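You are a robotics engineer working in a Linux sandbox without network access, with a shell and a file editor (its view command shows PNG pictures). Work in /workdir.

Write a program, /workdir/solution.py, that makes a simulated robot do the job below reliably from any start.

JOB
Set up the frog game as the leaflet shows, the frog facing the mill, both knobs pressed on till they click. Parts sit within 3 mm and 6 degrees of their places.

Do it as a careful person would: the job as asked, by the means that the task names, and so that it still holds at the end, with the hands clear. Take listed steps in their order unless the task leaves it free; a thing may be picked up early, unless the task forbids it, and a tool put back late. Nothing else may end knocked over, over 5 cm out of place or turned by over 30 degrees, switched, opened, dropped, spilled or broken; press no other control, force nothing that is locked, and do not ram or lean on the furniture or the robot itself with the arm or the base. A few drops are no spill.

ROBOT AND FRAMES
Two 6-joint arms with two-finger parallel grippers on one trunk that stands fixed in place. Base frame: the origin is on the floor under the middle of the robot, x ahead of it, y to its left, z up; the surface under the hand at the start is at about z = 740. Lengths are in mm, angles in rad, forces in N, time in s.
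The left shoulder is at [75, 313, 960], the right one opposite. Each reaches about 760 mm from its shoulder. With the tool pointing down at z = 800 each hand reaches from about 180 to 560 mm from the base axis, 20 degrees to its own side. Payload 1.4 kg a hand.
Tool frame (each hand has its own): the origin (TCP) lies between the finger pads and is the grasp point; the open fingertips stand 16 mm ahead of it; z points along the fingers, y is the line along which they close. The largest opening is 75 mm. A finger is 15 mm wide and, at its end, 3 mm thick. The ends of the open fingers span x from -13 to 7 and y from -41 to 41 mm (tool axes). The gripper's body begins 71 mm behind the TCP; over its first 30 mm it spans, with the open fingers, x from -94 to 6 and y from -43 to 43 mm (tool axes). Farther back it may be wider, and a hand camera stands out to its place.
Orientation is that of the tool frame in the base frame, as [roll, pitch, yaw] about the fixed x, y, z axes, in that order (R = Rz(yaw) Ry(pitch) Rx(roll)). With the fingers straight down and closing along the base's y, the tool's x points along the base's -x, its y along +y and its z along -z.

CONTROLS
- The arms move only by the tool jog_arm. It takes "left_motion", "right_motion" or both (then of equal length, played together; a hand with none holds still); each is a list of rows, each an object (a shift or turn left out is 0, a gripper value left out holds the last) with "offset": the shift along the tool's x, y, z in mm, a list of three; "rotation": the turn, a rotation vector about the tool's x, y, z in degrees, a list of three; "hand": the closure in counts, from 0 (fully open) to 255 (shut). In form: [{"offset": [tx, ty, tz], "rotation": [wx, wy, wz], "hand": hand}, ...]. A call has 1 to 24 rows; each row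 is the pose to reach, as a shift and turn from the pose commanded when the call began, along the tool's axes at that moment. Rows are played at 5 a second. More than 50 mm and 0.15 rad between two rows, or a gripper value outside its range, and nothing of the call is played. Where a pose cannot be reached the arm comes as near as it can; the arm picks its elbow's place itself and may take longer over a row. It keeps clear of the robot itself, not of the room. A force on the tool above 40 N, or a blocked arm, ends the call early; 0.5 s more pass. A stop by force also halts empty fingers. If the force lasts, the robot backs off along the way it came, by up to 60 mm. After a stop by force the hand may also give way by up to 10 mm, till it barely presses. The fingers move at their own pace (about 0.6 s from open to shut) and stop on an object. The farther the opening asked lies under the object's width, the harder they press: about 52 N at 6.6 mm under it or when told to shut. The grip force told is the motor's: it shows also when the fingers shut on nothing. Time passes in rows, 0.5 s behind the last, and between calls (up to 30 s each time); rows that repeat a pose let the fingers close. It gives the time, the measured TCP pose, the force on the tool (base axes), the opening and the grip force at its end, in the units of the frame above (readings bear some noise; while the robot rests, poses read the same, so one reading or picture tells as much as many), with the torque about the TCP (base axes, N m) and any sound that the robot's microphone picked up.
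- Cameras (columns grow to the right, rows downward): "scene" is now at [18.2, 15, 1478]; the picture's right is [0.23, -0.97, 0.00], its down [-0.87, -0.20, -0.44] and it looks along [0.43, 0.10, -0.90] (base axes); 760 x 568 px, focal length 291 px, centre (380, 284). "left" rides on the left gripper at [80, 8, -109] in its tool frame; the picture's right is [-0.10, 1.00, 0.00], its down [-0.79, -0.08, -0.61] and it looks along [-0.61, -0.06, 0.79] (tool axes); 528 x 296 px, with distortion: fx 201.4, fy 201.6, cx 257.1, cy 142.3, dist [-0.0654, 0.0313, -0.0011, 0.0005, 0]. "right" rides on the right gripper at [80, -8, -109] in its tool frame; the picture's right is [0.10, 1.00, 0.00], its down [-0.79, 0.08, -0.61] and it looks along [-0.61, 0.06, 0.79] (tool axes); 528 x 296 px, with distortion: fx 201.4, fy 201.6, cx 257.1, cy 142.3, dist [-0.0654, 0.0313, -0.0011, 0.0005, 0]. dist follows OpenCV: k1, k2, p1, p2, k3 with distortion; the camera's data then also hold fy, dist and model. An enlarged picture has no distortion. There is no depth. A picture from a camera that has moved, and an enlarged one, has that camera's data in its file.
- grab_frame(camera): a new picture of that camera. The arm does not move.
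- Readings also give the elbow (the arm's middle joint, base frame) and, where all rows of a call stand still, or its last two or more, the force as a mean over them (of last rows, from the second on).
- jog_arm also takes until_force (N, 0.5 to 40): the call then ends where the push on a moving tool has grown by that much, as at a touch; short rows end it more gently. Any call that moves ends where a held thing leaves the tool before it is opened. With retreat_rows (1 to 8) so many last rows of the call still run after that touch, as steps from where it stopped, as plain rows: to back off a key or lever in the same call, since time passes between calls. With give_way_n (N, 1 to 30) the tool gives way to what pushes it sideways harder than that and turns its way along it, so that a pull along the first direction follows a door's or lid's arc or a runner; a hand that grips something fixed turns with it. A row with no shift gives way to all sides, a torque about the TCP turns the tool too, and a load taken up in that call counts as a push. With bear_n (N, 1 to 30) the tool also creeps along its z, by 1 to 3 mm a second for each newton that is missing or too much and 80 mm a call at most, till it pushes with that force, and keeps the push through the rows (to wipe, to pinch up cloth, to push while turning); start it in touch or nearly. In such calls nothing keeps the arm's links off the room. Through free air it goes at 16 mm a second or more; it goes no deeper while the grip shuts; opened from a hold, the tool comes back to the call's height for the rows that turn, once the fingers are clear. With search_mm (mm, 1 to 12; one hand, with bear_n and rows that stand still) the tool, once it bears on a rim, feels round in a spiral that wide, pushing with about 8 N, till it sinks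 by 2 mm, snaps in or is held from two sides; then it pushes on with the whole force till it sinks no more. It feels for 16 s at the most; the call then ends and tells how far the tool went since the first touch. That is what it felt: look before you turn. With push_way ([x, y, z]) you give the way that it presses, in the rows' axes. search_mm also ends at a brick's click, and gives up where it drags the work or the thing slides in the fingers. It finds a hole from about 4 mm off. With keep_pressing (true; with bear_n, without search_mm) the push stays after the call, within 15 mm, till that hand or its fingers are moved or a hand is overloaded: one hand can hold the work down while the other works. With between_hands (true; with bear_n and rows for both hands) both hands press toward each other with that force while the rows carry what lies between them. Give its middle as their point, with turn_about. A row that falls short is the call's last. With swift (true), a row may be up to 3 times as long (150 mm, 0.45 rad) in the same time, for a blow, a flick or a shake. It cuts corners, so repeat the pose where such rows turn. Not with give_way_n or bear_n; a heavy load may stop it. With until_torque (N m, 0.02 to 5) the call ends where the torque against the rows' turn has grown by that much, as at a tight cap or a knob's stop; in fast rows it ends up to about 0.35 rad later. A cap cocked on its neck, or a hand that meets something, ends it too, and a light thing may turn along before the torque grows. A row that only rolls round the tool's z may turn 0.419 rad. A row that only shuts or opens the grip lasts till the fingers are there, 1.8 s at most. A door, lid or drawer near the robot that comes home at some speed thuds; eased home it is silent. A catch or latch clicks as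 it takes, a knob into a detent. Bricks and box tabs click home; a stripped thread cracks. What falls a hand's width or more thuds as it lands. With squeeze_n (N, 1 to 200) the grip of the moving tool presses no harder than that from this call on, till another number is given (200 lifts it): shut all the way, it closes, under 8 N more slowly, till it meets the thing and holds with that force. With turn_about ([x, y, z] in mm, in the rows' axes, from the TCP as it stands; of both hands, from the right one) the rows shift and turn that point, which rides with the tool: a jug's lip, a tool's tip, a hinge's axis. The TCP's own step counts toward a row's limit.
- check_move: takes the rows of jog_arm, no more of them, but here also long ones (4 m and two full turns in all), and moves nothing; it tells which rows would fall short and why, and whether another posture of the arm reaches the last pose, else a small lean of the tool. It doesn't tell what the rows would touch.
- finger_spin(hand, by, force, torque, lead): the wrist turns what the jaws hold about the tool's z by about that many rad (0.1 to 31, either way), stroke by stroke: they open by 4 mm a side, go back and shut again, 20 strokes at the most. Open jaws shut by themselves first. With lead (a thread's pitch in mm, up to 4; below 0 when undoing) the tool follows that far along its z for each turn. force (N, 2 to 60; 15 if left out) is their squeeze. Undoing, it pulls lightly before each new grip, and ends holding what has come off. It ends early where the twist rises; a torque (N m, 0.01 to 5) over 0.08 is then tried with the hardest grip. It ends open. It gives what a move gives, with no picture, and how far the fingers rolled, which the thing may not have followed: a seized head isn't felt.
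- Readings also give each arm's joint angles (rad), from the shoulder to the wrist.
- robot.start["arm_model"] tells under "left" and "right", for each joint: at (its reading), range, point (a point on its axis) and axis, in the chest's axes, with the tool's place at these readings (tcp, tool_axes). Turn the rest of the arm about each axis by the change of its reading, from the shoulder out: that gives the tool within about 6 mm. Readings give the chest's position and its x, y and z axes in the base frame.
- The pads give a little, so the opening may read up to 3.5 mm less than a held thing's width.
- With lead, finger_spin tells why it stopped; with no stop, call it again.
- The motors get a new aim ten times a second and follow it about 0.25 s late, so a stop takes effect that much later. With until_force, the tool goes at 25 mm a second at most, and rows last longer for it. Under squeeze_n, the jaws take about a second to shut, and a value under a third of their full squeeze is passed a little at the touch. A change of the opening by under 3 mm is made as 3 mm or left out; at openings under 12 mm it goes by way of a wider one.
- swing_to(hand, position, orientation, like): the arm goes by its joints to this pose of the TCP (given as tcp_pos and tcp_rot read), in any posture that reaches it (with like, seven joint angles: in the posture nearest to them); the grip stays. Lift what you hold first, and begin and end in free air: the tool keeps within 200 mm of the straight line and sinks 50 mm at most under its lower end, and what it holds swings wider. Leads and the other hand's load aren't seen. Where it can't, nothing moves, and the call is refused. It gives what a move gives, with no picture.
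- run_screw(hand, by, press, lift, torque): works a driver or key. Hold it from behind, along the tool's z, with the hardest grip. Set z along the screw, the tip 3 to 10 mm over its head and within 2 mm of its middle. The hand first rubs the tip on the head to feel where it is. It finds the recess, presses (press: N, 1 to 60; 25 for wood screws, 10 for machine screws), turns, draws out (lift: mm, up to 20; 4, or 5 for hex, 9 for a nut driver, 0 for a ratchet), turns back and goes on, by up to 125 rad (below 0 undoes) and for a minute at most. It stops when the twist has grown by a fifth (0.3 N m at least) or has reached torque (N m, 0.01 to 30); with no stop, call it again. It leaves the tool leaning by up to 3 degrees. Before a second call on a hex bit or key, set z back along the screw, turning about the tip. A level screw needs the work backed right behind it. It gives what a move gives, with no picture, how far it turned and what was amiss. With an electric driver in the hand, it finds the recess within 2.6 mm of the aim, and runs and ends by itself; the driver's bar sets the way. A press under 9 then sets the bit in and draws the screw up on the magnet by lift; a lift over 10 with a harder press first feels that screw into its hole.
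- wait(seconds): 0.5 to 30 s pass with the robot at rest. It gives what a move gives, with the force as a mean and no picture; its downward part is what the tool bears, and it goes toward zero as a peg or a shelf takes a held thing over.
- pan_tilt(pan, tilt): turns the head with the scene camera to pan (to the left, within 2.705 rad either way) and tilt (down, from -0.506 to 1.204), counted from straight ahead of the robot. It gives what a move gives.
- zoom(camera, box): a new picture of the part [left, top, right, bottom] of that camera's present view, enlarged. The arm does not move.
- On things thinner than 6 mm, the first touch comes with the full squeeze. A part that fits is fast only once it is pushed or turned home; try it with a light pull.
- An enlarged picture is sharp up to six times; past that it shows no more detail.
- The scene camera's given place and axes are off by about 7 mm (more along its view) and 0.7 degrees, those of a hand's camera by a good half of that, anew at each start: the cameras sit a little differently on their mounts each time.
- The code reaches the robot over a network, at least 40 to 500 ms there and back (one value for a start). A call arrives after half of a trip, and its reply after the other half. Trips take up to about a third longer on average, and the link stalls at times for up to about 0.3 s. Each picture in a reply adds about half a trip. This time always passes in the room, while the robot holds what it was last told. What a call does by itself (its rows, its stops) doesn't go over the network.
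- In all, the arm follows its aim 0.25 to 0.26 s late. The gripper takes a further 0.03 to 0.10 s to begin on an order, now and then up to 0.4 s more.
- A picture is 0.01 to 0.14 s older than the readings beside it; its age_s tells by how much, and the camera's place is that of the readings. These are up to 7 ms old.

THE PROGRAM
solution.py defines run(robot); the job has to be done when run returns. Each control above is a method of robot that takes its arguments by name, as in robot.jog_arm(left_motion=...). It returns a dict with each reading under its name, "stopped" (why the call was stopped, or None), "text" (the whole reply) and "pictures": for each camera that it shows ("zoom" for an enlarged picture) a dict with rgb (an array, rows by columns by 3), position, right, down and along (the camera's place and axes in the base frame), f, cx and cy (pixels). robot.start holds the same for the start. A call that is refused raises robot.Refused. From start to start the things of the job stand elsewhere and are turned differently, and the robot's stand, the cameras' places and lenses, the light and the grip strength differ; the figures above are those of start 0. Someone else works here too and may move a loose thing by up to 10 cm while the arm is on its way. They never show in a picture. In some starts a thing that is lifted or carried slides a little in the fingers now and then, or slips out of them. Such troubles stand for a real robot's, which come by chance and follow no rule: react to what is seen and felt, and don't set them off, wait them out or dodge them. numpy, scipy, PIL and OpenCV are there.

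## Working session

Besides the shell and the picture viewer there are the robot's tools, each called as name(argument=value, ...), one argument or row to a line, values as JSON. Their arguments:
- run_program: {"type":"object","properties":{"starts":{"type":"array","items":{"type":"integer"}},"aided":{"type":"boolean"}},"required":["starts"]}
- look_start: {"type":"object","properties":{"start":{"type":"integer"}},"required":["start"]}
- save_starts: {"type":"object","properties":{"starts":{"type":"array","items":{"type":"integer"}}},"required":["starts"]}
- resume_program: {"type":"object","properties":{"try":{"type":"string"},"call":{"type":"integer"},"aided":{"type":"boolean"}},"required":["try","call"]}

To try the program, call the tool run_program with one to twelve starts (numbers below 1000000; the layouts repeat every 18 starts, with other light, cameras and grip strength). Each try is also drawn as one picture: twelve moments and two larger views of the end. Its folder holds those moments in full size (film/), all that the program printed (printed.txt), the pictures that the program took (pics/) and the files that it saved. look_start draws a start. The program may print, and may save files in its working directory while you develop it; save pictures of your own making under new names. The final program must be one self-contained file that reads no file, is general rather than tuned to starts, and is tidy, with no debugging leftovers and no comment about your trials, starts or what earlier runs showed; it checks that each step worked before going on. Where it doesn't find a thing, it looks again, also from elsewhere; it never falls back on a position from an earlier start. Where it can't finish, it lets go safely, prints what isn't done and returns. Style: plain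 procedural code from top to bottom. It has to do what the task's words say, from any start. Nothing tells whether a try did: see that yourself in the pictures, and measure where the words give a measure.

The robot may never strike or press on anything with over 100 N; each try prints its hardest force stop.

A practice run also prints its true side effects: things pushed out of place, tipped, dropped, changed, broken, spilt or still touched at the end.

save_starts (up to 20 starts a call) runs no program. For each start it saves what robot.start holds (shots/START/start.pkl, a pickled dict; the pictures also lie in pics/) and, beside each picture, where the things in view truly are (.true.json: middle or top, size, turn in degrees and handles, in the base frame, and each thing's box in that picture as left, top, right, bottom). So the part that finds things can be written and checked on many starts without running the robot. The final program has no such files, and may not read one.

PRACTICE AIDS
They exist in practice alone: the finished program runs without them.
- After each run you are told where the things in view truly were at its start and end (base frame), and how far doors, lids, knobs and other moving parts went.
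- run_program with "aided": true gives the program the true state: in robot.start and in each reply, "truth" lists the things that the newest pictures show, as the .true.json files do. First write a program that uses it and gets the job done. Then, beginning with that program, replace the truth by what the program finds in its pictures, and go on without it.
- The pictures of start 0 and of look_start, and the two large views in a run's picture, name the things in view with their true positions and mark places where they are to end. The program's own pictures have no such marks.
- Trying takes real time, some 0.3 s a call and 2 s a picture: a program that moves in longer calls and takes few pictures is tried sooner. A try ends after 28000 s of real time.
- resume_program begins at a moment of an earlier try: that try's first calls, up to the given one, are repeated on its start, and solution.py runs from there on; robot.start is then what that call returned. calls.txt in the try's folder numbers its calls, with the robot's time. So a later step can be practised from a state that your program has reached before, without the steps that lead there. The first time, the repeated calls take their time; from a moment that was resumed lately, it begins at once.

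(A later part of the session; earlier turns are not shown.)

```bash
cd /workdir; cat src/a_geo.py src/b_parts.py
```

```text
import cv2
import numpy as np
from scipy.spatial import ConvexHull
from scipy.spatial.transform import Rotation

# ---------------------------------------------------------------- poses (4 x 4, mm)

X, Y, Z = np.eye(3)
ORIGIN = np.zeros(3)


def pose(position=(0, 0, 0), rotation=None):
    result = np.eye(4)
    result[:3, 3] = position
    if rotation is not None:
        result[:3, :3] = rotation
    return result


def turn(vector):
    return cv2.Rodrigues(np.array(vector, float))[0]


def turn_vector(rotation):
    return Rotation.from_matrix(rotation[:3, :3]).as_rotvec()


def rot_x(angle):
    return turn((angle, 0, 0))


def rot_y(angle):
    return turn((0, angle, 0))


def rot_z(angle):
    return turn((0, 0, angle))


def inverse(frame):
    return pose(-frame[:3, :3].T @ frame[:3, 3], frame[:3, :3].T)


def apply(frame, points):
    return np.asarray(points, float) @ frame[:3, :3].T + frame[:3, 3]


def motion(twist, pivot):
    """The rigid motion that turns by twist[3:] about the pivot and shifts by twist[:3]."""
    rotation = turn(twist[3:])
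    return pose(pivot + np.asarray(twist[:3]) - rotation @ pivot, rotation)


def shifted(frame, shift):
    return pose(shift) @ frame


def unit(vector):
    return vector / (np.linalg.norm(vector, axis=-1, keepdims=True) + 1e-12)


def heading(frame):
    return np.arctan2(frame[1, 0], frame[0, 0])


def wrapped(angle, period=2 * np.pi):
    return (angle + period / 2) % period - period / 2


# ---------------------------------------------------------------- solids: unions of convex pieces

def box(xs, ys, zs):
    return np.array([(x, y, z) for x in xs for y in ys for z in zs], float)


def prism(outline, axis, ends):
    """A convex outline drawn out along the axis (0, 1 or 2)."""
    return np.vstack([np.insert(np.array(outline, float), axis, end, axis=1) for end in ends])


def lathe(profile, axis=2, sides=24):
    """A convex body of revolution from (radius, height) pairs."""
    angles = (np.arange(sides) + 0.5) * 2 * np.pi / sides
    ring = np.c_[np.cos(angles), np.sin(angles)]
    return np.vstack([prism(ring * radius, axis, [height]) for radius, height in profile])


def ellipsoid(centre, radii, pitch=0.0, sides=14):
    latitudes = np.linspace(-1.35, 1.35, sides // 2)
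    ball = lathe(np.c_[np.cos(latitudes), np.sin(latitudes)], sides=sides) * (1 + 3 / sides ** 2)
    return apply(pose(centre, rot_y(pitch)), ball * radii)


def mirrored(piece, axis=1):
    return [piece, piece * np.where(np.arange(3) == axis, -1, 1)]


def face_planes(hull):
    _, first = np.unique(np.round(hull.equations * [50, 50, 50, 5]) + 0.0, axis=0, return_index=True)
    return hull.equations[first]


def depth_in(shape, points):
    """How far each point lies inside the solid; below zero, about how far outside."""
    planes = shape["planes"]
    outside = np.maximum.reduceat(points @ planes[:, :3].T + planes[:, 3], shape["starts"], axis=1)
    return -outside.min(axis=1)


def solid(pieces, spacing=2.0, colour="dark", smooth=False):
    """Planes for hiding and touching, edge samples for fitting, and skin samples for colour and clearance."""
    hulls = [ConvexHull(piece) for piece in pieces]
    planes = [face_planes(hull) for hull in hulls]
    corners = np.vstack([hull.points[hull.vertices] for hull in hulls])
    shape = {"planes": np.vstack(planes), "starts": np.cumsum([0] + [len(p) for p in planes[:-1]]),
             "pieces": [hull.points[hull.vertices] for hull in hulls], "corners": corners,
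             "middle": (corners.min(0) + corners.max(0)) / 2, "colour": colour, "smooth": smooth}
    shape["half"] = np.ptp(corners, axis=0) / 2
    shape["radius"] = np.linalg.norm(corners - shape["middle"], axis=1).max()
    edges, skin = [], []
    dice = np.random.default_rng(0)
    for hull in hulls:
        for i, (triangle, neighbours) in enumerate(zip(hull.simplices, hull.neighbors)):
            normal, ends = hull.equations[i, :3], hull.points[triangle]
            area = np.linalg.norm(np.cross(ends[1] - ends[0], ends[2] - ends[0])) / 2
            for weights in dice.dirichlet([1, 1, 1], int(area / (2.5 * spacing) ** 2 + dice.random())):
                skin.append(np.r_[weights @ ends, normal])
            for k, j in enumerate(neighbours):
                other = hull.equations[j, :3]
                if j > i and normal @ other < 0.9995:
                    a, b = np.delete(ends, k, axis=0)
                    count = max(1, int(round(np.linalg.norm(b - a) / spacing)))
                    edges += [np.r_[a + (b - a) * (n + 0.5) / count, unit(b - a), normal, other] for n in range(count)]
    edges, skin = np.array(edges), np.array(skin)
    point, one, two = edges[:, :3], edges[:, 6:9], edges[:, 9:]
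    facing = np.sum(one * two, axis=1, keepdims=True)
    seam = np.zeros(len(edges), bool)
    for a, b in ((one, two), (two, one)):
        seam |= depth_in(shape, point + 0.2 * a + 0.1 * unit(facing * a - b)) > 0
    shape["edges"] = edges[~seam]
    shape["skin"] = skin[depth_in(shape, skin[:, :3] + 0.2 * skin[:, 3:]) < 0]
    return shape


def hidden(points, eye, bodies, shrink=0.12):
    """Which points the bodies, a list of (shape, pose), hide from the eye."""
    result = np.zeros(len(points), bool)
    rays = points - eye
    lengths = np.sum(rays * rays, axis=1)
    for shape, frame in bodies:
        middle = apply(frame, shape["middle"]) - eye
        nearest = np.clip(rays @ middle / lengths, 0, 1)[:, None] * rays
        near = np.flatnonzero(~result & (np.linalg.norm(nearest - middle, axis=1) < shape["radius"] + 3))
        if len(near):
            planes = shape["planes"]
            room = -(planes[:, :3] @ apply(inverse(frame), eye) + planes[:, 3] + shrink)
            rate = rays[near] @ frame[:3, :3] @ planes[:, :3].T
            rate[np.abs(rate) < 1e-9] = 1e-9
            crossing = room / rate
            enter = np.maximum.reduceat(np.where(rate < 0, crossing, 0), shape["starts"], axis=1)
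            leave = np.minimum.reduceat(np.where(rate > 0, crossing, 1), shape["starts"], axis=1)
            result[near] = (np.maximum(enter, 0) < np.minimum(leave, 1)).any(axis=1)
    return result


# ---------------------------------------------------------------- the game's parts

TABLE = 740.0
BOARD_HEIGHT = 34.0
BOARD_HALF = (122.0, 162.0)
POST_X, POST_Y, FROG_X, MILL_X, HOLE_X, HOLE_Y = 102.0, 142.0, 44.0, -58.0, -40.0, 86.0
TALL, SHORT, POST_DEPTH = 100.0, 58.0, 16.0
SLOTS, SLOT_FLOOR = (-50.0, 0.0, 50.0), 5.0  # of the rack that the panels stand in


def board_shape():
    """The board, its origin in the middle of its top, x toward its back. Its edges are the rims of that top."""
    shape = solid([box((-BOARD_HALF[0], BOARD_HALF[0]), (-BOARD_HALF[1], BOARD_HALF[1]), (-BOARD_HEIGHT, 0))], 6)
    square = np.array([(1, 1), (-1, 1), (-1, -1), (1, -1)])
    angles = np.arange(24) * np.pi / 12
    rims = [(square * BOARD_HALF)[::-1], square * (26.7, 22.7) + (FROG_X, 0), square * (22.7, 32.7) + (MILL_X, 0)]
    rims += [square * 12.6 + corner * (POST_X, POST_Y) for corner in square]
    rims += [square * (9.7, 6.7) + (HOLE_X, y + leg) for y in (-HOLE_Y, HOLE_Y) for leg in (-26, 26)]
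    rims += [np.c_[np.cos(angles), np.sin(angles)] * radius + (x, y)
             for x, radius in ((45, 19.2), (HOLE_X, 17.2)) for y in (-HOLE_Y, HOLE_Y)]
    edges = []
    for rim in rims:
        for a, b in zip(rim, np.roll(rim, -1, axis=0)):
            length, along = np.linalg.norm(b - a), unit(b - a)
            count = max(1, int(length / (6 if length > 100 else 2.5)))
            edges += [np.r_[a + (b - a) * (n + 0.5) / count, 0, along, 0, Z, -along[1], along[0], 0] for n in range(count)]
    shape.update(edges=np.array(edges), colour="pale", holes={"pieces": [prism(rim, 2, [0]) for rim in rims[1:]]})
    return shape


def resting_poses(shapes, twins, weight_at):
    """The poses in which a part can rest on the level z = 0, the upright one first."""
    hull = ConvexHull(np.vstack([shape["corners"] for shape in shapes]))
    rests = [pose((0, 0, -hull.min_bound[2]))]
    for plane in face_planes(hull):
        if not any(rest[2, :3] @ twin[:3, :3] @ plane[:3] < -0.95 for rest in rests for twin in twins):
            rest = pose((0, 0, -plane[3]), Rotation.align_vectors([-Z], [plane[:3]])[0].as_matrix())
            corners, weight = apply(rest, hull.points), apply(rest, weight_at)
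            stand = ConvexHull(corners[corners[:, 2] < 0.5, :2], qhull_options="QJ").equations
            if (stand[:, :2] @ weight[:2] + stand[:, 2]).max() < -0.1 * weight[2]:
                rests.append(rest)
    return rests


def kind_of(shapes, places, grips, turns=1, foot=None, hull=None, twins=None):
    """A kind of part.

    places: where its origin belongs, in the board's frame. grips: (point, closing line, width, dislike).
    turns or twins: the turns that leave it unchanged. foot: half the size of all that goes into the board,
    and the size of one leg of it.
    """
    twins = twins or [pose(rotation=rot_z(2 * np.pi * k / turns)) for k in range(turns)]
    hull = hull or shapes[0]
    return {"shapes": shapes, "hull": hull, "colour": shapes[0]["colour"], "twins": twins, "foot": foot,
            "places": [pose(place) for place in places], "grips": grips,
            "points": np.vstack([hull["edges"][:, :3], hull["skin"][:, :3]]),
            "rests": resting_poses(shapes, twins, hull["skin"][:, :3].mean(axis=0))}


def frog_kind():
    ring = lathe([(3.7, 0)], sides=8)
    hip, knee, ankle = ring + (-10.3, 14.3, 32), ring + (-15.4, 17.9, 21), ring + (-17.5, 16.9, 11)
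    trunk = [ellipsoid((2.8, 0, 27.4), (24.7, 19.8, 16.7), 0.37, 16), ellipsoid((-11.9, 0, 53), (14.7, 18.9, 6.5), 0.54, 16),
             ellipsoid((-17.7, 0, 35.4), (17.6, 19.2, 4.7), 0.06, 16)]
    pairs = [ellipsoid((-8.2, 11.1, 58.5), (5.5, 5.5, 5.5), sides=10), ellipsoid((13.7, 16.5, 18.5), (13.2, 6.4, 9.2), sides=12),
             ellipsoid((-20.9, 16.2, 12.7), (5.9, 5.6, 2.7), sides=10), np.vstack([hip, knee]), np.vstack([knee, ankle])]
    base = box((-26, 26), (-22, 22), (0, 11))
    shapes = [solid(trunk + [piece for pair in pairs for piece in mirrored(pair)], 2, "green", True), solid([base], 1.5),
              solid([ellipsoid((-15.9, 0, 43.6), (11, 15.4, 8.3), sides=12)], 2, "red", True)]
    outline = [(26, 11), (26, 34), (-6, 65), (-25, 62), (-35, 35), (-26, 11)]
    grips = [((0, 0, 31), Y, 39, 0), ((-8, 0, 38), Y, 39, 0.6), ((-12, 0, 50), Y, 38, 3), ((0, 0, 8), X, 52, 5)]
    return kind_of(shapes, [(FROG_X, 0, -9)], grips, foot=((26, 22), (52, 44)), hull=solid([base, prism(outline, 1, (-20, 20))], 3))


def mill_kind():
    stem = prism([(-10.9, 12), (10.9, 12), (9.5, 31), (-9.5, 31)], 1, (24, 30))
    prong = prism([(3.7, 31), (9.5, 31), (8.4, 46), (6.1, 46), (3.7, 41.6)], 1, (24, 30))
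    pieces = [box((-22, 22), (-32, 32), (0, 12))] + mirrored(stem) + [p for half in mirrored(prong, 0) for p in mirrored(half)]
    shapes = [solid(pieces, 1.5, "red"), solid([box((-15, 15), (-21, 21), (12, 12.2))], 1.5)]
    grips = [((0, 0, 28), Y, 60, 0), ((0, 0, 36), Y, 60, 0.4), ((0, 27, 30), Y, 6, 1.5), ((0, 27, 32), X, 19, 2.5),
             ((0, 0, 13), X, 44, 2)]
    return kind_of(shapes, [(MILL_X, 0, -9)], grips, 2, ((22, 32), (44, 64)))


def wheel_kind():
    plates = [box((-17.2, 17.2), (-21, 21), (-1.7, 1.7)) @ rot_y(angle) for angle in (np.pi / 4, -np.pi / 4)]
    axle = lathe([(2.5, -33), (2.5, 33)], 1, 12)
    twins = [pose(rotation=rot_z(flip) @ rot_y(k * np.pi / 2)) for flip in (0, np.pi) for k in range(4)]
    grips = [((0, 0, 6), X, 27, 0), ((0, 0, 8), Y, 42, 3)]
    return kind_of([solid(plates, 1.5, "yellow"), solid([axle], 1.5, "dark", True)], [(MILL_X, 0, 24.5)], grips, twins=twins,
                   hull=solid([box((-13.4, 13.4), (-21, 21), (-13.4, 13.4)), axle], 2))


def bridge_kind():
    angles = np.linspace(0, np.pi, 17)
    arch = [prism([(r * np.cos(a), 22 + r * np.sin(a)) for r in (20, 32) for a in ends], 0, (-9, 9))
            for ends in zip(angles, angles[1:])]
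    grips = [((0, 0, 47), X, 18, 0), ((0, 15, 43), X, 18, 0.4), ((0, 0, 24), Y, 64, 2), ((0, 26, 21), Y, 12, 3),
             ((0, 0, 31), Y, 64, 5)]
    return kind_of([solid(arch + mirrored(box((-9, 9), (20, 32), (0, 22))), 2, "blue")],
                   [(HOLE_X, y, -9) for y in (HOLE_Y, -HOLE_Y)], grips, 2, ((9, 32), (18, 12)))


def post_kind(height, x):
    bar = np.vstack([box((3.5, 12), (3.5, 12), (0, height - 2.2)), box((4.9, 12), (4.9, 12), [height])])
    core = box((-6.1, 6.1), (-6.1, 6.1), (0, height))
    pegs = [lathe([(4, height), (4, height + 7.5), (3.2, height + 9)], sides=16)] if x > 0 else []
    shapes = [solid([core] + [p for half in mirrored(bar, 0) for p in mirrored(half)], 2, "brown")]
    shapes += [solid([peg], 1, "pale", True) for peg in pegs]
    grips = [((0, 0, z), Y, 24, abs(z - 42) / 60) for z in np.arange(height - 8, 30, -12.0)] + [((0, 0, height / 4), Y, 24, 2)]
    return kind_of(shapes, [(x, y, -POST_DEPTH) for y in (-POST_Y, POST_Y)], grips, 4, ((12, 12), (24, 24)),
                   solid([box((-12, 12), (-12, 12), (0, height))] + pegs, 3))


def back_panel_kind():
    """Its writing is on the side toward -x."""
    top = [(y, 94 - 16 * (y / 135) ** 2) for y in np.linspace(-135, 135, 13)]
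    grips = [((0, y, z), X, 6, (y / 70) ** 2 + (75 - z) / 30) for y in (-105, -80, -55, -30, 0, 30, 55, 80, 105) for z in (72, 58)]
    return kind_of([solid([prism([(-135, 0), (135, 0)] + top, 0, (-3, 3))], 3, "green")], [(POST_X, 0, 0)], grips)


def side_panel_kind():
    outline = [(-95, 0), (95, 0), (95, 78), (77, 78), (-95, 38)]
    grips = [((x, 0, 46 + 0.23 * x), Y, 6, ((x - 10) / 60) ** 2) for x in (-60, -40, -20, 0, 20, 40)]
    return kind_of([solid([prism(outline, 1, (-3, 3))], 3, "green")], [(0, y, 0) for y in (-POST_Y, POST_Y)], grips)


def knob_kind():
    pieces = [lathe([(12, 0), (12, 12)]), lathe([(12, 12), (13.5, 18.7), (9.3, 26.5), (5, 28.5), (1, 29)])]
    grips = [((0, 0, 18), Y, 27, 0), ((0, 0, 24), Y, 27, 2)]
    return kind_of([solid(pieces, 1.5, "red", True)], [(POST_X, y, TALL - POST_DEPTH) for y in (POST_Y, -POST_Y)], grips, 24,
                   hull=solid([lathe([(12, 0), (13.6, 19), (8, 29)], sides=12)], 3))


BOARD = board_shape()
RACK = solid([box((x - 12, x + 12), (-78, 78), (0, 27)) for x in (-60, 60)], 4)
KINDS = {"frog": frog_kind(), "mill": mill_kind(), "wheel": wheel_kind(), "bridge": bridge_kind(),
         "tall post": post_kind(TALL, POST_X), "short post": post_kind(SHORT, -POST_X),
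         "back panel": back_panel_kind(), "side panel": side_panel_kind(), "knob": knob_kind()}
```

```bash
cd /workdir; cat src/c_vis.py src/d_kin.py src/e_arm.py
```

```text
# ---------------------------------------------------------------- pictures and fitting

def view_of(picture, gains=1.0):
    axes = np.column_stack([picture["right"], picture["down"], picture["along"]])
    left, _, right = np.linalg.svd(axes)
    rgb = cv2.GaussianBlur(np.asarray(picture["rgb"], np.float32) * np.float32(gains / 255), (0, 0), 0.7)
    return {"rgb": rgb, "pose": pose(picture["position"], left @ right), "f": picture["f"],
            "centre": np.array([picture["cx"], picture["cy"]]) - 0.5, "size": np.array(rgb.shape[1::-1]), "maps": {}}


def project(view, points):
    local = (np.asarray(points, float) - view["pose"][:3, 3]) @ view["pose"][:3, :3]
    depth = np.maximum(local[..., 2:], 1.0)
    return view["centre"] + view["f"] * local[..., :2] / depth, local[..., 2]


def in_picture(view, points, margin=3):
    pixels, depth = project(view, points)
    return (depth > 15) & (pixels > margin).all(axis=-1) & (pixels < view["size"] - 1 - margin).all(axis=-1)


def on_level(view, pixels, height):
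    """Where the rays through these pixels meet a level plane."""
    flat = (np.asarray(pixels, float) - view["centre"]) / view["f"]
    rays = np.concatenate([flat, np.ones(flat.shape[:-1] + (1,))], axis=-1) @ view["pose"][:3, :3].T
    eye = view["pose"][:3, 3]
    return eye + rays * (height - eye[2]) / np.minimum(rays[..., 2:], -1e-3)


def sample(image, pixels):
    grid = np.asarray(pixels, np.float32).reshape(-1, pixels.shape[-2], 2)
    values = cv2.remap(image, grid, None, cv2.INTER_LINEAR, borderMode=cv2.BORDER_REPLICATE)
    return values.reshape(pixels.shape[:-1] + image.shape[2:])


def ramp(value, low, high):
    return np.clip((value - low) / (high - low), 0, 1)


def likeness(view, colour):
    """How much each pixel looks like a colour, from 0 to 1."""
    if colour not in view["maps"]:
        r, g, b = np.moveaxis(view["rgb"], 2, 0)
        top = np.maximum(np.maximum(r, g), b) + 0.04
        if colour == "red":
            value = ramp((r - np.maximum(g, b)) / top, 0.25, 0.5) * ramp(np.abs(g - b) / top, 0.24, 0.14)
        elif colour == "green":
            value = ramp((g - np.maximum(r, b)) / top, 0.06, 0.2)
        elif colour == "blue":
            value = ramp((b - r) / top, 0.25, 0.5) * ramp((b - g) / top, 0.08, 0.2)
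        elif colour == "yellow":
            value = ramp((g - b) / top, 0.33, 0.52) * ramp(g / (r + 0.02), 0.62, 0.74) * ramp((r - g) / top, -0.1, -0.02)
        elif colour == "brown":
            value = ramp((r - b) / top, 0.25, 0.45) * ramp((r - g) / top, 0.1, 0.2) * ramp((g - b) / top, 0.03, 0.12)
        elif colour == "pale":
            value = ramp((r - b) / top, 0.03, 0.13) * ramp(r, 0.3, 0.75)
        else:
            value = ramp(top, 0.42, 0.16)
        view["maps"][colour] = value.astype(np.float32)
    return view["maps"][colour]


def silhouette(view, bodies, corner=(0, 0), size=None):
    """The pixels that the bodies cover, in a window of the picture or in all of it."""
    mask = np.zeros((view["size"] if size is None else size)[::-1], np.uint8)
    for shape, frame in bodies:
        for piece in shape["pieces"]:
            pixels, depth = project(view, apply(frame, piece))
            if (depth > 15).sum() > 2:
                outline = np.clip(pixels[depth > 15] - corner, -5000, 5000)
                cv2.fillConvexPoly(mask, cv2.convexHull((outline * 16).astype(np.int32)), 1, shift=4)
    return mask


def seen_edges(view, bodies, index, others, most=400):
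    """One body's visible edge samples: points, outward normals in the picture, and whether each is on the outline."""
    shape, frame = bodies[index]
    edges, eye = shape["edges"], view["pose"][:3, 3]
    sight = unit(apply(inverse(frame), eye) - edges[:, :3])
    one, two = np.sum(edges[:, 6:9] * sight, axis=1), np.sum(edges[:, 9:] * sight, axis=1)
    sharp = np.sum(edges[:, 6:9] * edges[:, 9:], axis=1) < (-1 if shape["smooth"] else 0.75)
    outline = one * two < 0
    if shape is BOARD:
        keep, outline = one > 0.05, np.ones(len(edges), bool)
    else:
        keep = outline | (sharp & (np.minimum(one, two) > 0.08))
    points = apply(frame, edges[:, :3])
    keep = np.flatnonzero(keep & in_picture(view, points))
    keep = keep[::1 + len(keep) // (2 * most)]
    points, edges, outline = points[keep], edges[keep], outline[keep]
    pixels, depth = project(view, points)
    along = project(view, points + 0.1 * edges[:, 3:6] @ frame[:3, :3].T)[0] - pixels
    normals = unit(along[:, ::-1] * [1, -1])
    outward = edges[:, 9:] if shape is BOARD else edges[:, 6:9] + edges[:, 9:]
    normals *= np.sign(np.sum(normals * (project(view, points + 0.1 * outward @ frame[:3, :3].T)[0] - pixels), axis=1))[:, None]
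    keep = np.linalg.norm(along, axis=1) * depth / view["f"] > 0.025
    keep &= ~hidden(points, eye, others, shrink=-0.7)
    keep &= ~hidden(points, eye, bodies)
    if shape is not BOARD:
        beyond = points + (normals @ view["pose"][:3, :2].T) * 0.8
        outline &= ~hidden(beyond + unit(beyond - eye) * 300, eye, [(shape, frame)])
    keep = np.flatnonzero(keep)
    keep = keep[np.linspace(0, len(keep) - 1, min(most, len(keep))).astype(int)]
    return points[keep], normals[keep], outline[keep]


def pixel_rates(view, points, pivot):
    """How the points' pixels change with a twist about the pivot: (points, 2, 6)."""
    axes = view["pose"][:3, :3]
    local = (points - view["pose"][:3, 3]) @ axes
    shift = view["f"] / local[:, 2, None, None] * (axes.T[None, :2] - local[:, :2, None] / local[:, 2, None, None] * axes[:, 2])
    return np.concatenate([shift, np.cross((points - pivot)[:, None], shift)], axis=2)


def slope_maps(view, colour, blur):
    """Per pixel at this blur: the slope of the colour's likeness, and how edges run (twice their normal's angle)."""
    key = (colour, blur)
    if key not in view["maps"]:
        if "runs" not in view["maps"]:
            level = view["rgb"].mean(axis=2) + 0.12
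            dx, dy = (cv2.Sobel(view["rgb"], -1, *order, scale=1 / 8) / level[..., None] for order in ((1, 0), (0, 1)))
            runs = np.dstack([np.sum(dx * dx - dy * dy, axis=2), np.sum(2 * dx * dy, axis=2)])
            view["maps"]["runs"] = runs / (np.linalg.norm(runs, axis=2, keepdims=True) + 0.006)
        soft = cv2.GaussianBlur(likeness(view, colour), (0, 0), blur)
        slope = np.dstack([cv2.Sobel(soft, -1, *order, scale=-2.5 * blur / 8) for order in ((1, 0), (0, 1))])
        view["maps"][key] = np.dstack([slope, cv2.GaussianBlur(view["maps"]["runs"], (0, 0), blur) * (0.3 + 0.12 * blur)])
    return view["maps"][key]


def rough_fit(view, bodies, others, spread, pivot):
    """Annealed random search for the twist that lays the bodies' edges on the picture's edges."""
    dice = np.random.default_rng(1)
    terms = []
    for index, (shape, _) in enumerate(bodies):
        points, normals, outline = seen_edges(view, bodies, index, others, 160)
        if len(points) > 3:
            doubled = np.c_[normals[:, 0] ** 2 - normals[:, 1] ** 2, 2 * normals[:, 0] * normals[:, 1]]
            terms.append((shape["colour"], points, np.c_[normals * outline[:, None], doubled].astype(np.float32)))
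    if not terms:
        return np.zeros(6)
    rates = (pixel_rates(view, np.vstack([term[1] for term in terms]), pivot) @ spread).reshape(-1, 6)
    leverage = rates.T @ rates / len(rates)
    trials = dice.normal(size=(1500, 6)) * dice.uniform(0.2, 1.3, (1500, 1))
    for blur in [blur for blur in (12.0, 8.0, 5.0, 3.0, 2.0) if blur < np.sqrt(2 * np.trace(leverage)) / 2.2] + [1.3]:
        for step in (1.0, 0.45):
            twists = trials @ spread.T
            rotations = Rotation.from_rotvec(twists[:, 3:]).as_matrix()
            score = 0
            for colour, points, directions in terms:
                moved = (points - pivot) @ rotations.transpose(0, 2, 1) + (pivot + twists[:, None, :3])
                score = score + np.einsum("tpk,pk->t", sample(slope_maps(view, colour, blur), project(view, moved)[0]), directions)
            best = trials[np.argsort(0.004 * np.sum(trials ** 2, axis=1) - 2 * score / len(rates))[:25]]
            # New trials scatter widely in the directions that hardly move the pixels.
            scatter = np.linalg.cholesky(np.linalg.inv(leverage / (0.5 * step * blur) ** 2 + 4 * np.eye(6)))
            trials = np.vstack([best, np.repeat(best, 16, axis=0) + dice.normal(size=(400, 6)) @ scatter.T])
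    return spread @ best[0]


def edge_offsets(view, shape, pixels, normals, outline, reach):
    """Along each normal, the three strongest edges: their offsets in pixels and their strengths."""
    steps = np.arange(-reach - 1, reach + 1.01, 0.5)
    line = pixels[:, None] + steps[:, None] * normals[:, None]
    along = (normals[:, ::-1] * [1, -1])[:, None]
    colours = sum(sample(view["rgb"], line + k * along) for k in (-1.5, 0, 1.5)) / 3
    change = colours[:, 2:] - colours[:, :-2]
    size = np.linalg.norm(change, axis=2)
    contrast = size / (colours[:, 1:-1].mean(axis=2) + 0.12)
    strength = contrast ** 2 / (contrast ** 2 + 0.06 ** 2)
    like = likeness(view, shape["colour"])
    fall = sample(like, line - 2 * normals[:, None]) - sample(like, line + 2 * normals[:, None])
    strength *= np.where(outline[:, None], np.clip(0.45 + 1.2 * fall[:, 1:-1], 0.05, 1), 0.7)
    before, here, after = size[:, :-2], size[:, 1:-1], size[:, 2:]
    strength = strength[:, 1:-1] * ((here > before) & (here >= after))
    offsets = steps[2:-2] + 0.25 * np.clip((before - after) / np.minimum(before + after - 2 * here, -1e-9), -1, 1)
    order = np.argsort(-strength, axis=1)[:, :3]
    return np.take_along_axis(offsets, order, 1), np.take_along_axis(strength, order, 1)


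def fit(view, bodies, others, spread, pivot):
    """Moves the bodies together till their edges, where the others do not hide them, lie on those of the view.

    spread (6 x 6) turns unit noise into the twists about the pivot that are to be expected.
    Returns the twist, its covariance, the share of edge samples that found their edge, and how many were in sight.
    """
    twist = rough_fit(view, bodies, others, spread, pivot)
    prior = np.linalg.inv(spread @ spread.T)
    for reach, widths in ((5, (2.5, 1.8, 1.3)), (3, (1.2, 0.9, 0.7)), (3, (0.7, 0.6, 0.6))):
        moved = [(shape, motion(twist, pivot) @ frame) for shape, frame in bodies]
        rates, offsets, strengths, weights = [], [], [], []
        for index, (shape, _) in enumerate(moved):
            points, normals, outline = seen_edges(view, moved, index, others)
            if len(points):
                found = edge_offsets(view, shape, project(view, points)[0], normals, outline, reach)
                rates.append(np.einsum("pk,pkj->pj", normals, pixel_rates(view, points, pivot + twist[:3])))
                offsets.append(found[0])
                strengths.append(found[1])
                weights.append(np.full(len(points), min(1.0, 60 / len(points))))
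        if sum(map(len, rates)) < 12:
            return np.zeros(6), spread @ spread.T, 0.0, 0
        rates, offsets, strengths, weights = map(np.concatenate, (rates, offsets, strengths, weights))
        change = np.zeros(6)
        for width in np.repeat(widths, 2):
            misses = offsets - (rates @ change)[:, None]
            belief = strengths * np.exp(-0.5 * (misses / width) ** 2)
            belief /= belief.sum(axis=1, keepdims=True) + 0.12
            weight = weights / min(width, 1.0) ** 2
            knowledge = prior + rates.T @ (rates * (weight * belief.sum(axis=1))[:, None])
            change = np.linalg.solve(knowledge, rates.T @ (weight * np.sum(belief * offsets, axis=1)) - prior @ twist)
        twist = np.r_[twist[:3] + change[:3], turn_vector(turn(change[3:]) @ turn(twist[3:]))]
    misses = offsets - (rates @ change)[:, None]
    share = np.mean(np.max(np.minimum(2.5 * strengths, 1) * np.exp(-0.5 * (misses / 0.9) ** 2), axis=1))
    return twist, np.linalg.inv(knowledge), share, len(rates)


def spread_of(shift, degrees, frame=None):
    """Expected shifts and turns along a frame's axes (those of the base if there is none)."""
    axes = np.eye(3) if frame is None else frame[:3, :3]
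    return np.kron(np.eye(2), axes) * np.r_[np.ones(3) * shift, np.ones(3) * np.radians(degrees)]

# ---------------------------------------------------------------- the arms' geometry

SIDES = {"left": 1.0, "right": -1.0}
OTHER = {"left": "right", "right": "left"}
UPPER_ARM, FOREARM, FOREARM_BEND = 264.0, np.hypot(245, 60), np.arctan2(60, 245)
WRIST_LINK, TOOL_LENGTH, TOOL_OFFSET = 74.0, 166.3, 44.0
JOINT_LOW = np.array([-2.58, -1.535, 0.035, -1.535, -1.535, -2.059])
JOINT_HIGH = np.array([2.58, 2.059, 3.054, 1.535, 1.535, 2.059])
LEVEL_TOOL = np.array([[0, 0, 1.0], [0, 1, 0], [-1, 0, 0]])
# An arm's errors: 6 joint offsets, the flex of 4 joints under gravity, and twists of its foot and of its camera's mount.
ERROR_MEAN = np.r_[np.zeros(6), -0.001, -0.003, -0.004, -0.018, 0, 0, 0, 0, -0.016, 0, np.zeros(6)]
ERROR_SIZE = np.r_[0.008, 0.012, 0.016, 0.035, 0.02, 0.016, 0.0015, 0.002, 0.0025, 0.009,
                   12, 7, 4, 0.005, 0.006, 0.012, 2.5, 2.5, 2.5, 0.007, 0.007, 0.007]


def shoulder(hand):
    return np.array([60.0, 300.0 * SIDES[hand], 960.0])


def joints_for(hand, tool, offsets=0.0):
    """Joint angles for one tool pose or many, and the slack to the nearest limit of reach or joint (about mm)."""
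    x, y, z = np.moveaxis(tool[..., :3, 3] - TOOL_LENGTH * tool[..., :3, 2] - TOOL_OFFSET * tool[..., :3, 0] - shoulder(hand), -1, 0)
    pan = np.arctan2(y, x)
    ahead = np.cos(pan) * tool[..., 0, 2] + np.sin(pan) * tool[..., 1, 2]
    across = np.cos(pan)[..., None] * tool[..., 1, :3] - np.sin(pan)[..., None] * tool[..., 0, :3]
    pitch = np.arctan2(-tool[..., 2, 2], ahead)
    out, up = np.hypot(x, y) - 20 - WRIST_LINK * np.cos(pitch), z + WRIST_LINK * np.sin(pitch)
    span = np.hypot(out, up)
    bend = np.arccos(np.clip((span ** 2 - UPPER_ARM ** 2 - FOREARM ** 2) / (2 * UPPER_ARM * FOREARM), -1, 1))
    lift = np.arctan2(out, up) - np.arctan2(FOREARM * np.sin(bend), UPPER_ARM + FOREARM * np.cos(bend))
    elbow = bend + FOREARM_BEND
    joints = np.stack([pan, lift, elbow, pitch + np.pi / 2 - lift - elbow, np.arcsin(np.clip(across[..., 2], -1, 1)),
                       np.arctan2(across[..., 0], across[..., 1])], axis=-1) - offsets
    return joints, np.minimum(UPPER_ARM + FOREARM - span, 150 * np.minimum(joints - JOINT_LOW, JOINT_HIGH - joints).min(axis=-1))


def arm_chain(hand, joints):
    """The places of the shoulder, elbow, and both wrist joints, and the tool's pose."""
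    pan, lift, elbow, pitch, yaw, roll = joints
    slopes = np.array([np.pi / 2, lift, lift + elbow - FOREARM_BEND, lift + elbow + pitch])
    links = np.c_[np.sin(slopes) * np.cos(pan), np.sin(slopes) * np.sin(pan), np.cos(slopes)]
    points = shoulder(hand) + np.cumsum(links * np.array([[20], [UPPER_ARM], [FOREARM], [WRIST_LINK]]), axis=0)
    axes = rot_z(pan) @ rot_y(slopes[3] - np.pi / 2) @ rot_z(yaw) @ rot_x(roll) @ LEVEL_TOOL
    return points, pose(points[3] + TOOL_LENGTH * axes[:, 2] + TOOL_OFFSET * axes[:, 0], axes)


def joint_rates(hand, joints):
    """The tool's twist for each joint's turn (6 x 6)."""
    points, tool = arm_chain(hand, joints)
    across = rot_z(joints[0])[:, 1]
    axes = np.array([Z, across, across, across, np.cross(unit(points[3] - points[2]), across), tool[:3, 2]])
    on_axes = np.vstack([shoulder(hand), points, points[3]])
    return np.vstack([np.cross(axes, tool[:3, 3] - on_axes).T, axes.T])


def gravity_torques(hand, joints):
    """The torque (N m) that holds the arm's weight at the four joints from the shoulder to the wrist."""
    points, tool = arm_chain(hand, joints)
    middles = np.vstack([(points[:3] + points[1:]) / 2, points[3] + 45 * tool[:3, 2]])
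    weights = 0.00981 * np.array([1.4, 1.0, 0.45, 1.1])
    across = np.array([-np.sin(joints[0]), np.cos(joints[0]), 0])
    axes = np.array([across, across, across, np.cross(unit(points[3] - points[2]), across)])
    levers = np.array([weights[k:] @ (middles[k:] - points[k]) for k in range(4)])
    return axes[:, 0] * levers[:, 1] - axes[:, 1] * levers[:, 0]


def joint_errors(errors, torques):
    return errors[:6] + np.r_[0, errors[6:10] * torques, 0]


def erring_tool(hand, joints, errors, torques):
    """Where the tool truly is at these joint readings, given the arm's errors."""
    return motion(errors[10:16], shoulder(hand)) @ arm_chain(hand, joints + joint_errors(errors, torques))[1]


def twist_between(start, end):
    """The twist about the start's origin that takes one pose to the other."""
    return np.r_[end[:3, 3] - start[:3, 3], turn_vector(end[:3, :3] @ start[:3, :3].T)]


def upright_tool(position, yaw, lean):
    """The tool with its closing line level, heading along yaw, its fingers leaning forward from straight down."""
    return pose(position, rot_z(yaw) @ rot_y(-lean) @ np.diag([-1.0, 1.0, -1.0]))


def finger_shape(side, spacing):
    """A finger in the tool's axes with the jaws shut; each cut is (z, back x, inner y, outer y)."""
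    cuts = [(16, -3.5, 0, 2.6), (-10, -27, 0.9, 7.4), (-36, -50, 1.8, 16.5), (-55, -90, 2.5, 23.5), (-70, -92, 3, 24)]
    slices = [box((back, 7), (side * inner, side * outer), [z]) for z, back, inner, outer in cuts]
    return solid([np.vstack(pair) for pair in zip(slices, slices[1:])], spacing)


def outer_points(shape):
    return np.vstack([shape["corners"], shape["edges"][:, :3], shape["skin"][:, :3]])


FINGERS = {side: finger_shape(side, 1.5) for side in (1, -1)}
FINGER_POINTS = {side: outer_points(finger_shape(side, 5)) for side in (1, -1)}
HAND_BODY = solid([box((-96, 8), (-45, 45), (-94, -68)), lathe([(32, -94), (32, -200)], sides=8) + (-TOOL_OFFSET, 0, 0),
                   box((-94, -70), (-16, 16), (-114, -94))], 9)
HAND_CAMERAS = {hand: solid([box((-20, 80), (4 * side, 12 * side), (-130, -120)),
                             apply(pose((88, 8 * side, -121), rot_y(-0.66)), box((-12, 12), (-13, 13), (-12, 12)))], 5)
                for hand, side in SIDES.items()}
BODY_POINTS = {hand: np.vstack([outer_points(HAND_BODY), outer_points(HAND_CAMERAS[hand])]) for hand in SIDES}
LINKS = [solid([lathe([(radius, -30), (radius, length + 30)], sides=8)], 20)
         for radius, length in ((55, UPPER_ARM), (62, FOREARM), (42, WRIST_LINK))]
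ROBOT_PLATE = (solid([box((-200, 160), (-420, 420), (TABLE, 900))], 50), np.eye(4))
LENS = np.array([80.0, 0.0, -109.0])
PAD = np.array([-2.0, 0.0, 4.0])
WIDEST = 75.0


def fingers_at(tool, opening):
    return [(shape, tool @ pose((0, side * opening / 2, 0))) for side, shape in FINGERS.items()]


def hand_points(hand, opening):
    return np.vstack([BODY_POINTS[hand]] + [points + side * opening / 2 * Y for side, points in FINGER_POINTS.items()])


def links_at(hand, joints):
    points = arm_chain(hand, joints)[0]
    across = rot_z(joints[0])[:, 1]
    return [(link, pose(a, np.column_stack([np.cross(across, unit(b - a)), across, unit(b - a)])))
            for link, a, b in zip(LINKS, points, points[1:])]

# ---------------------------------------------------------------- moving the arms

STIFFNESS = np.array([280.0, 290.0, 180.0, 11.5, 9.5, 11.0])  # of the joints, N m / rad
WORLD = {}
ARMS = {hand: {"errors": ERROR_MEAN, "doubt": np.diag(ERROR_SIZE ** 2), "sightings": [], "sag": np.zeros(6),
               "part": None, "leaving": None, "watching": False} for hand in SIDES}


class Setback(Exception):
    """A step did not work; the text says why."""


def take_readings(reply):
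    for hand, arm in ARMS.items():
        if hand + "_tcp_pos" in reply:
            arm["read"] = pose(reply[hand + "_tcp_pos"], Rotation.from_euler("xyz", reply[hand + "_tcp_rot"]).as_matrix())
            arm["joints"] = joints_for(hand, arm["read"])[0]
            arm["opening"], arm["force"] = reply[hand + "_grip_width"], np.array(reply[hand + "_wrist_force"])
            if arm["part"]:
                arm["part"]["pose"] = tool_at(hand) @ arm["hold"]
    return reply


def tool_at(hand, joints=None):
    """The tool's true pose at these joint readings, or at the present ones."""
    joints = ARMS[hand]["joints"] if joints is None else joints
    return erring_tool(hand, joints, ARMS[hand]["errors"], gravity_torques(hand, joints))


def reach(hand, tool):
    """Joint readings that put the tool roughly at this true pose, and their slack."""
    return joints_for(hand, ARMS[hand]["from foot"] @ tool, ARMS[hand]["errors"][:6])


def joints_at(hand, tool):
    """Joint readings that put the tool at this true pose."""
    rough = joints = reach(hand, tool)[0]
    for _ in range(2):
        joints = rough - np.r_[0, ARMS[hand]["errors"][6:10] * gravity_torques(hand, joints), 0]
    return joints


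def pushing(hand, tool, force=(0, 0, 0), point=None):
    """The joint aims with which the tool rests at a true pose while it pushes with a force at a point (or the TCP)."""
    joints, force = joints_at(hand, tool), np.asarray(force, float)
    wrench = np.r_[force, np.cross(np.zeros(3) if point is None else point - tool[:3, 3], force)]
    return joints + ARMS[hand]["sag"] + joint_rates(hand, joints).T @ wrench / 1000 / STIFFNESS


def hold_still(hand):
    """Names the arm's aim outright, since rows only count from the last aim."""
    arm = ARMS[hand]
    arm["aim"] = arm["read"]
    try:
        take_readings(WORLD["robot"].swing_to(hand=hand, position=arm["aim"][:3, 3].tolist(),
                                              orientation=Rotation.from_matrix(arm["aim"][:3, :3]).as_euler("xyz").tolist()))
    except WORLD["robot"].Refused:
        pass


def paced(hand, way, step):
    """Joint aims along a way from the arm's present aim, so close that the tool moves a step at most between two."""
    corners = np.array([joints_for(hand, ARMS[hand]["aim"])[0]] + list(way))
    fine = np.vstack([corners[:1]] + [np.linspace(a, b, 2 + int(np.abs(b - a).max() / 0.05))[1:] for a, b in zip(corners, corners[1:])])
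    tools = [arm_chain(hand, joints)[1] for joints in fine]
    twists = np.array([twist_between(a, b) for a, b in zip(tools, tools[1:])])
    lengths = np.maximum(np.linalg.norm(twists[:, :3], axis=1) / step, np.linalg.norm(twists[:, 3:], axis=1) / min(0.125, step / 220))
    marks = np.r_[0, np.cumsum(lengths + 1e-6)]
    stops = np.linspace(0, marks[-1], int(np.ceil(marks[-1])) + 1)[1:]
    return list(np.column_stack([np.interp(stops, marks, column) for column in fine.T]))


def play(aims, opening=None):
    """Plays lists of joint aims, one for each hand named, as rows; a stop is a setback."""
    count = max(len(rows) for rows in aims.values())
    for first in range(0, count, 24):
        motions = {}
        for hand, rows in aims.items():
            tools = [arm_chain(hand, rows[min(k, len(rows) - 1)])[1] for k in range(first, min(count, first + 24))]
            steps = [inverse(ARMS[hand]["aim"]) @ tool for tool in tools]
            grip = {} if opening is None else {"hand": int(np.clip((WIDEST - opening) / 0.294, 0, 255))}
            motions[hand + "_motion"] = [{"offset": step[:3, 3].tolist(), "rotation": np.degrees(turn_vector(step)).tolist(), **grip}
                                         for step in steps]
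            ARMS[hand]["aim"] = tools[-1]
        reply = take_readings(WORLD["robot"].jog_arm(**motions))
        WORLD["heard"] = WORLD.get("heard", "") + str(reply.get("heard") or "")
        if reply.get("heard"): log("HEARD", reply["heard"])
        if reply["stopped"]:
            for hand in aims:
                hold_still(hand)
            raise Setback("the arm stopped: %s" % reply["stopped"])


def straight(hand, tools, start=None):
    """The joint aims that take the tool in straight lines through these true poses."""
    way = []
    for a, b in zip([tool_at(hand) if start is None else start] + tools, tools):
        twist = twist_between(a, b)
        count = 1 + int(max(np.linalg.norm(twist[:3]) / 12, np.linalg.norm(twist[3:]) / 0.1))
        way += [pushing(hand, motion(twist * k / count, a[:3, 3]) @ a) for k in range(1, count + 1)]
    return way


def move(hand, tools, step=14.0, opening=None):
    play({hand: paced(hand, straight(hand, tools), step)}, opening)


def settle(hand, tool, within=1.2, points=((0, 0, 0), (0, 0, -60)), tries=4):
    """Makes up for the arm's sag till these points of the tool rest that near to where a true pose has them."""
    arm, wanted = ARMS[hand], joints_at(hand, tool)
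    for k in range(tries + 1):
        miss = np.linalg.norm(apply(tool_at(hand), points) - apply(tool, points), axis=1).max()
        if miss < within or k == tries:
            log("  settled", k, miss)
            return
        aim = joints_for(hand, arm["aim"])[0] + (0.9 if miss > 3 else 0.6) * (wanted - arm["joints"])
        arm["sag"] = np.clip(aim - wanted, -0.08, 0.08)
        play({hand: paced(hand, [wanted + arm["sag"]], 8)})


def set_fingers(hand, opening):
    play({hand: [joints_for(hand, ARMS[hand]["aim"])[0]] * 2}, opening)
```

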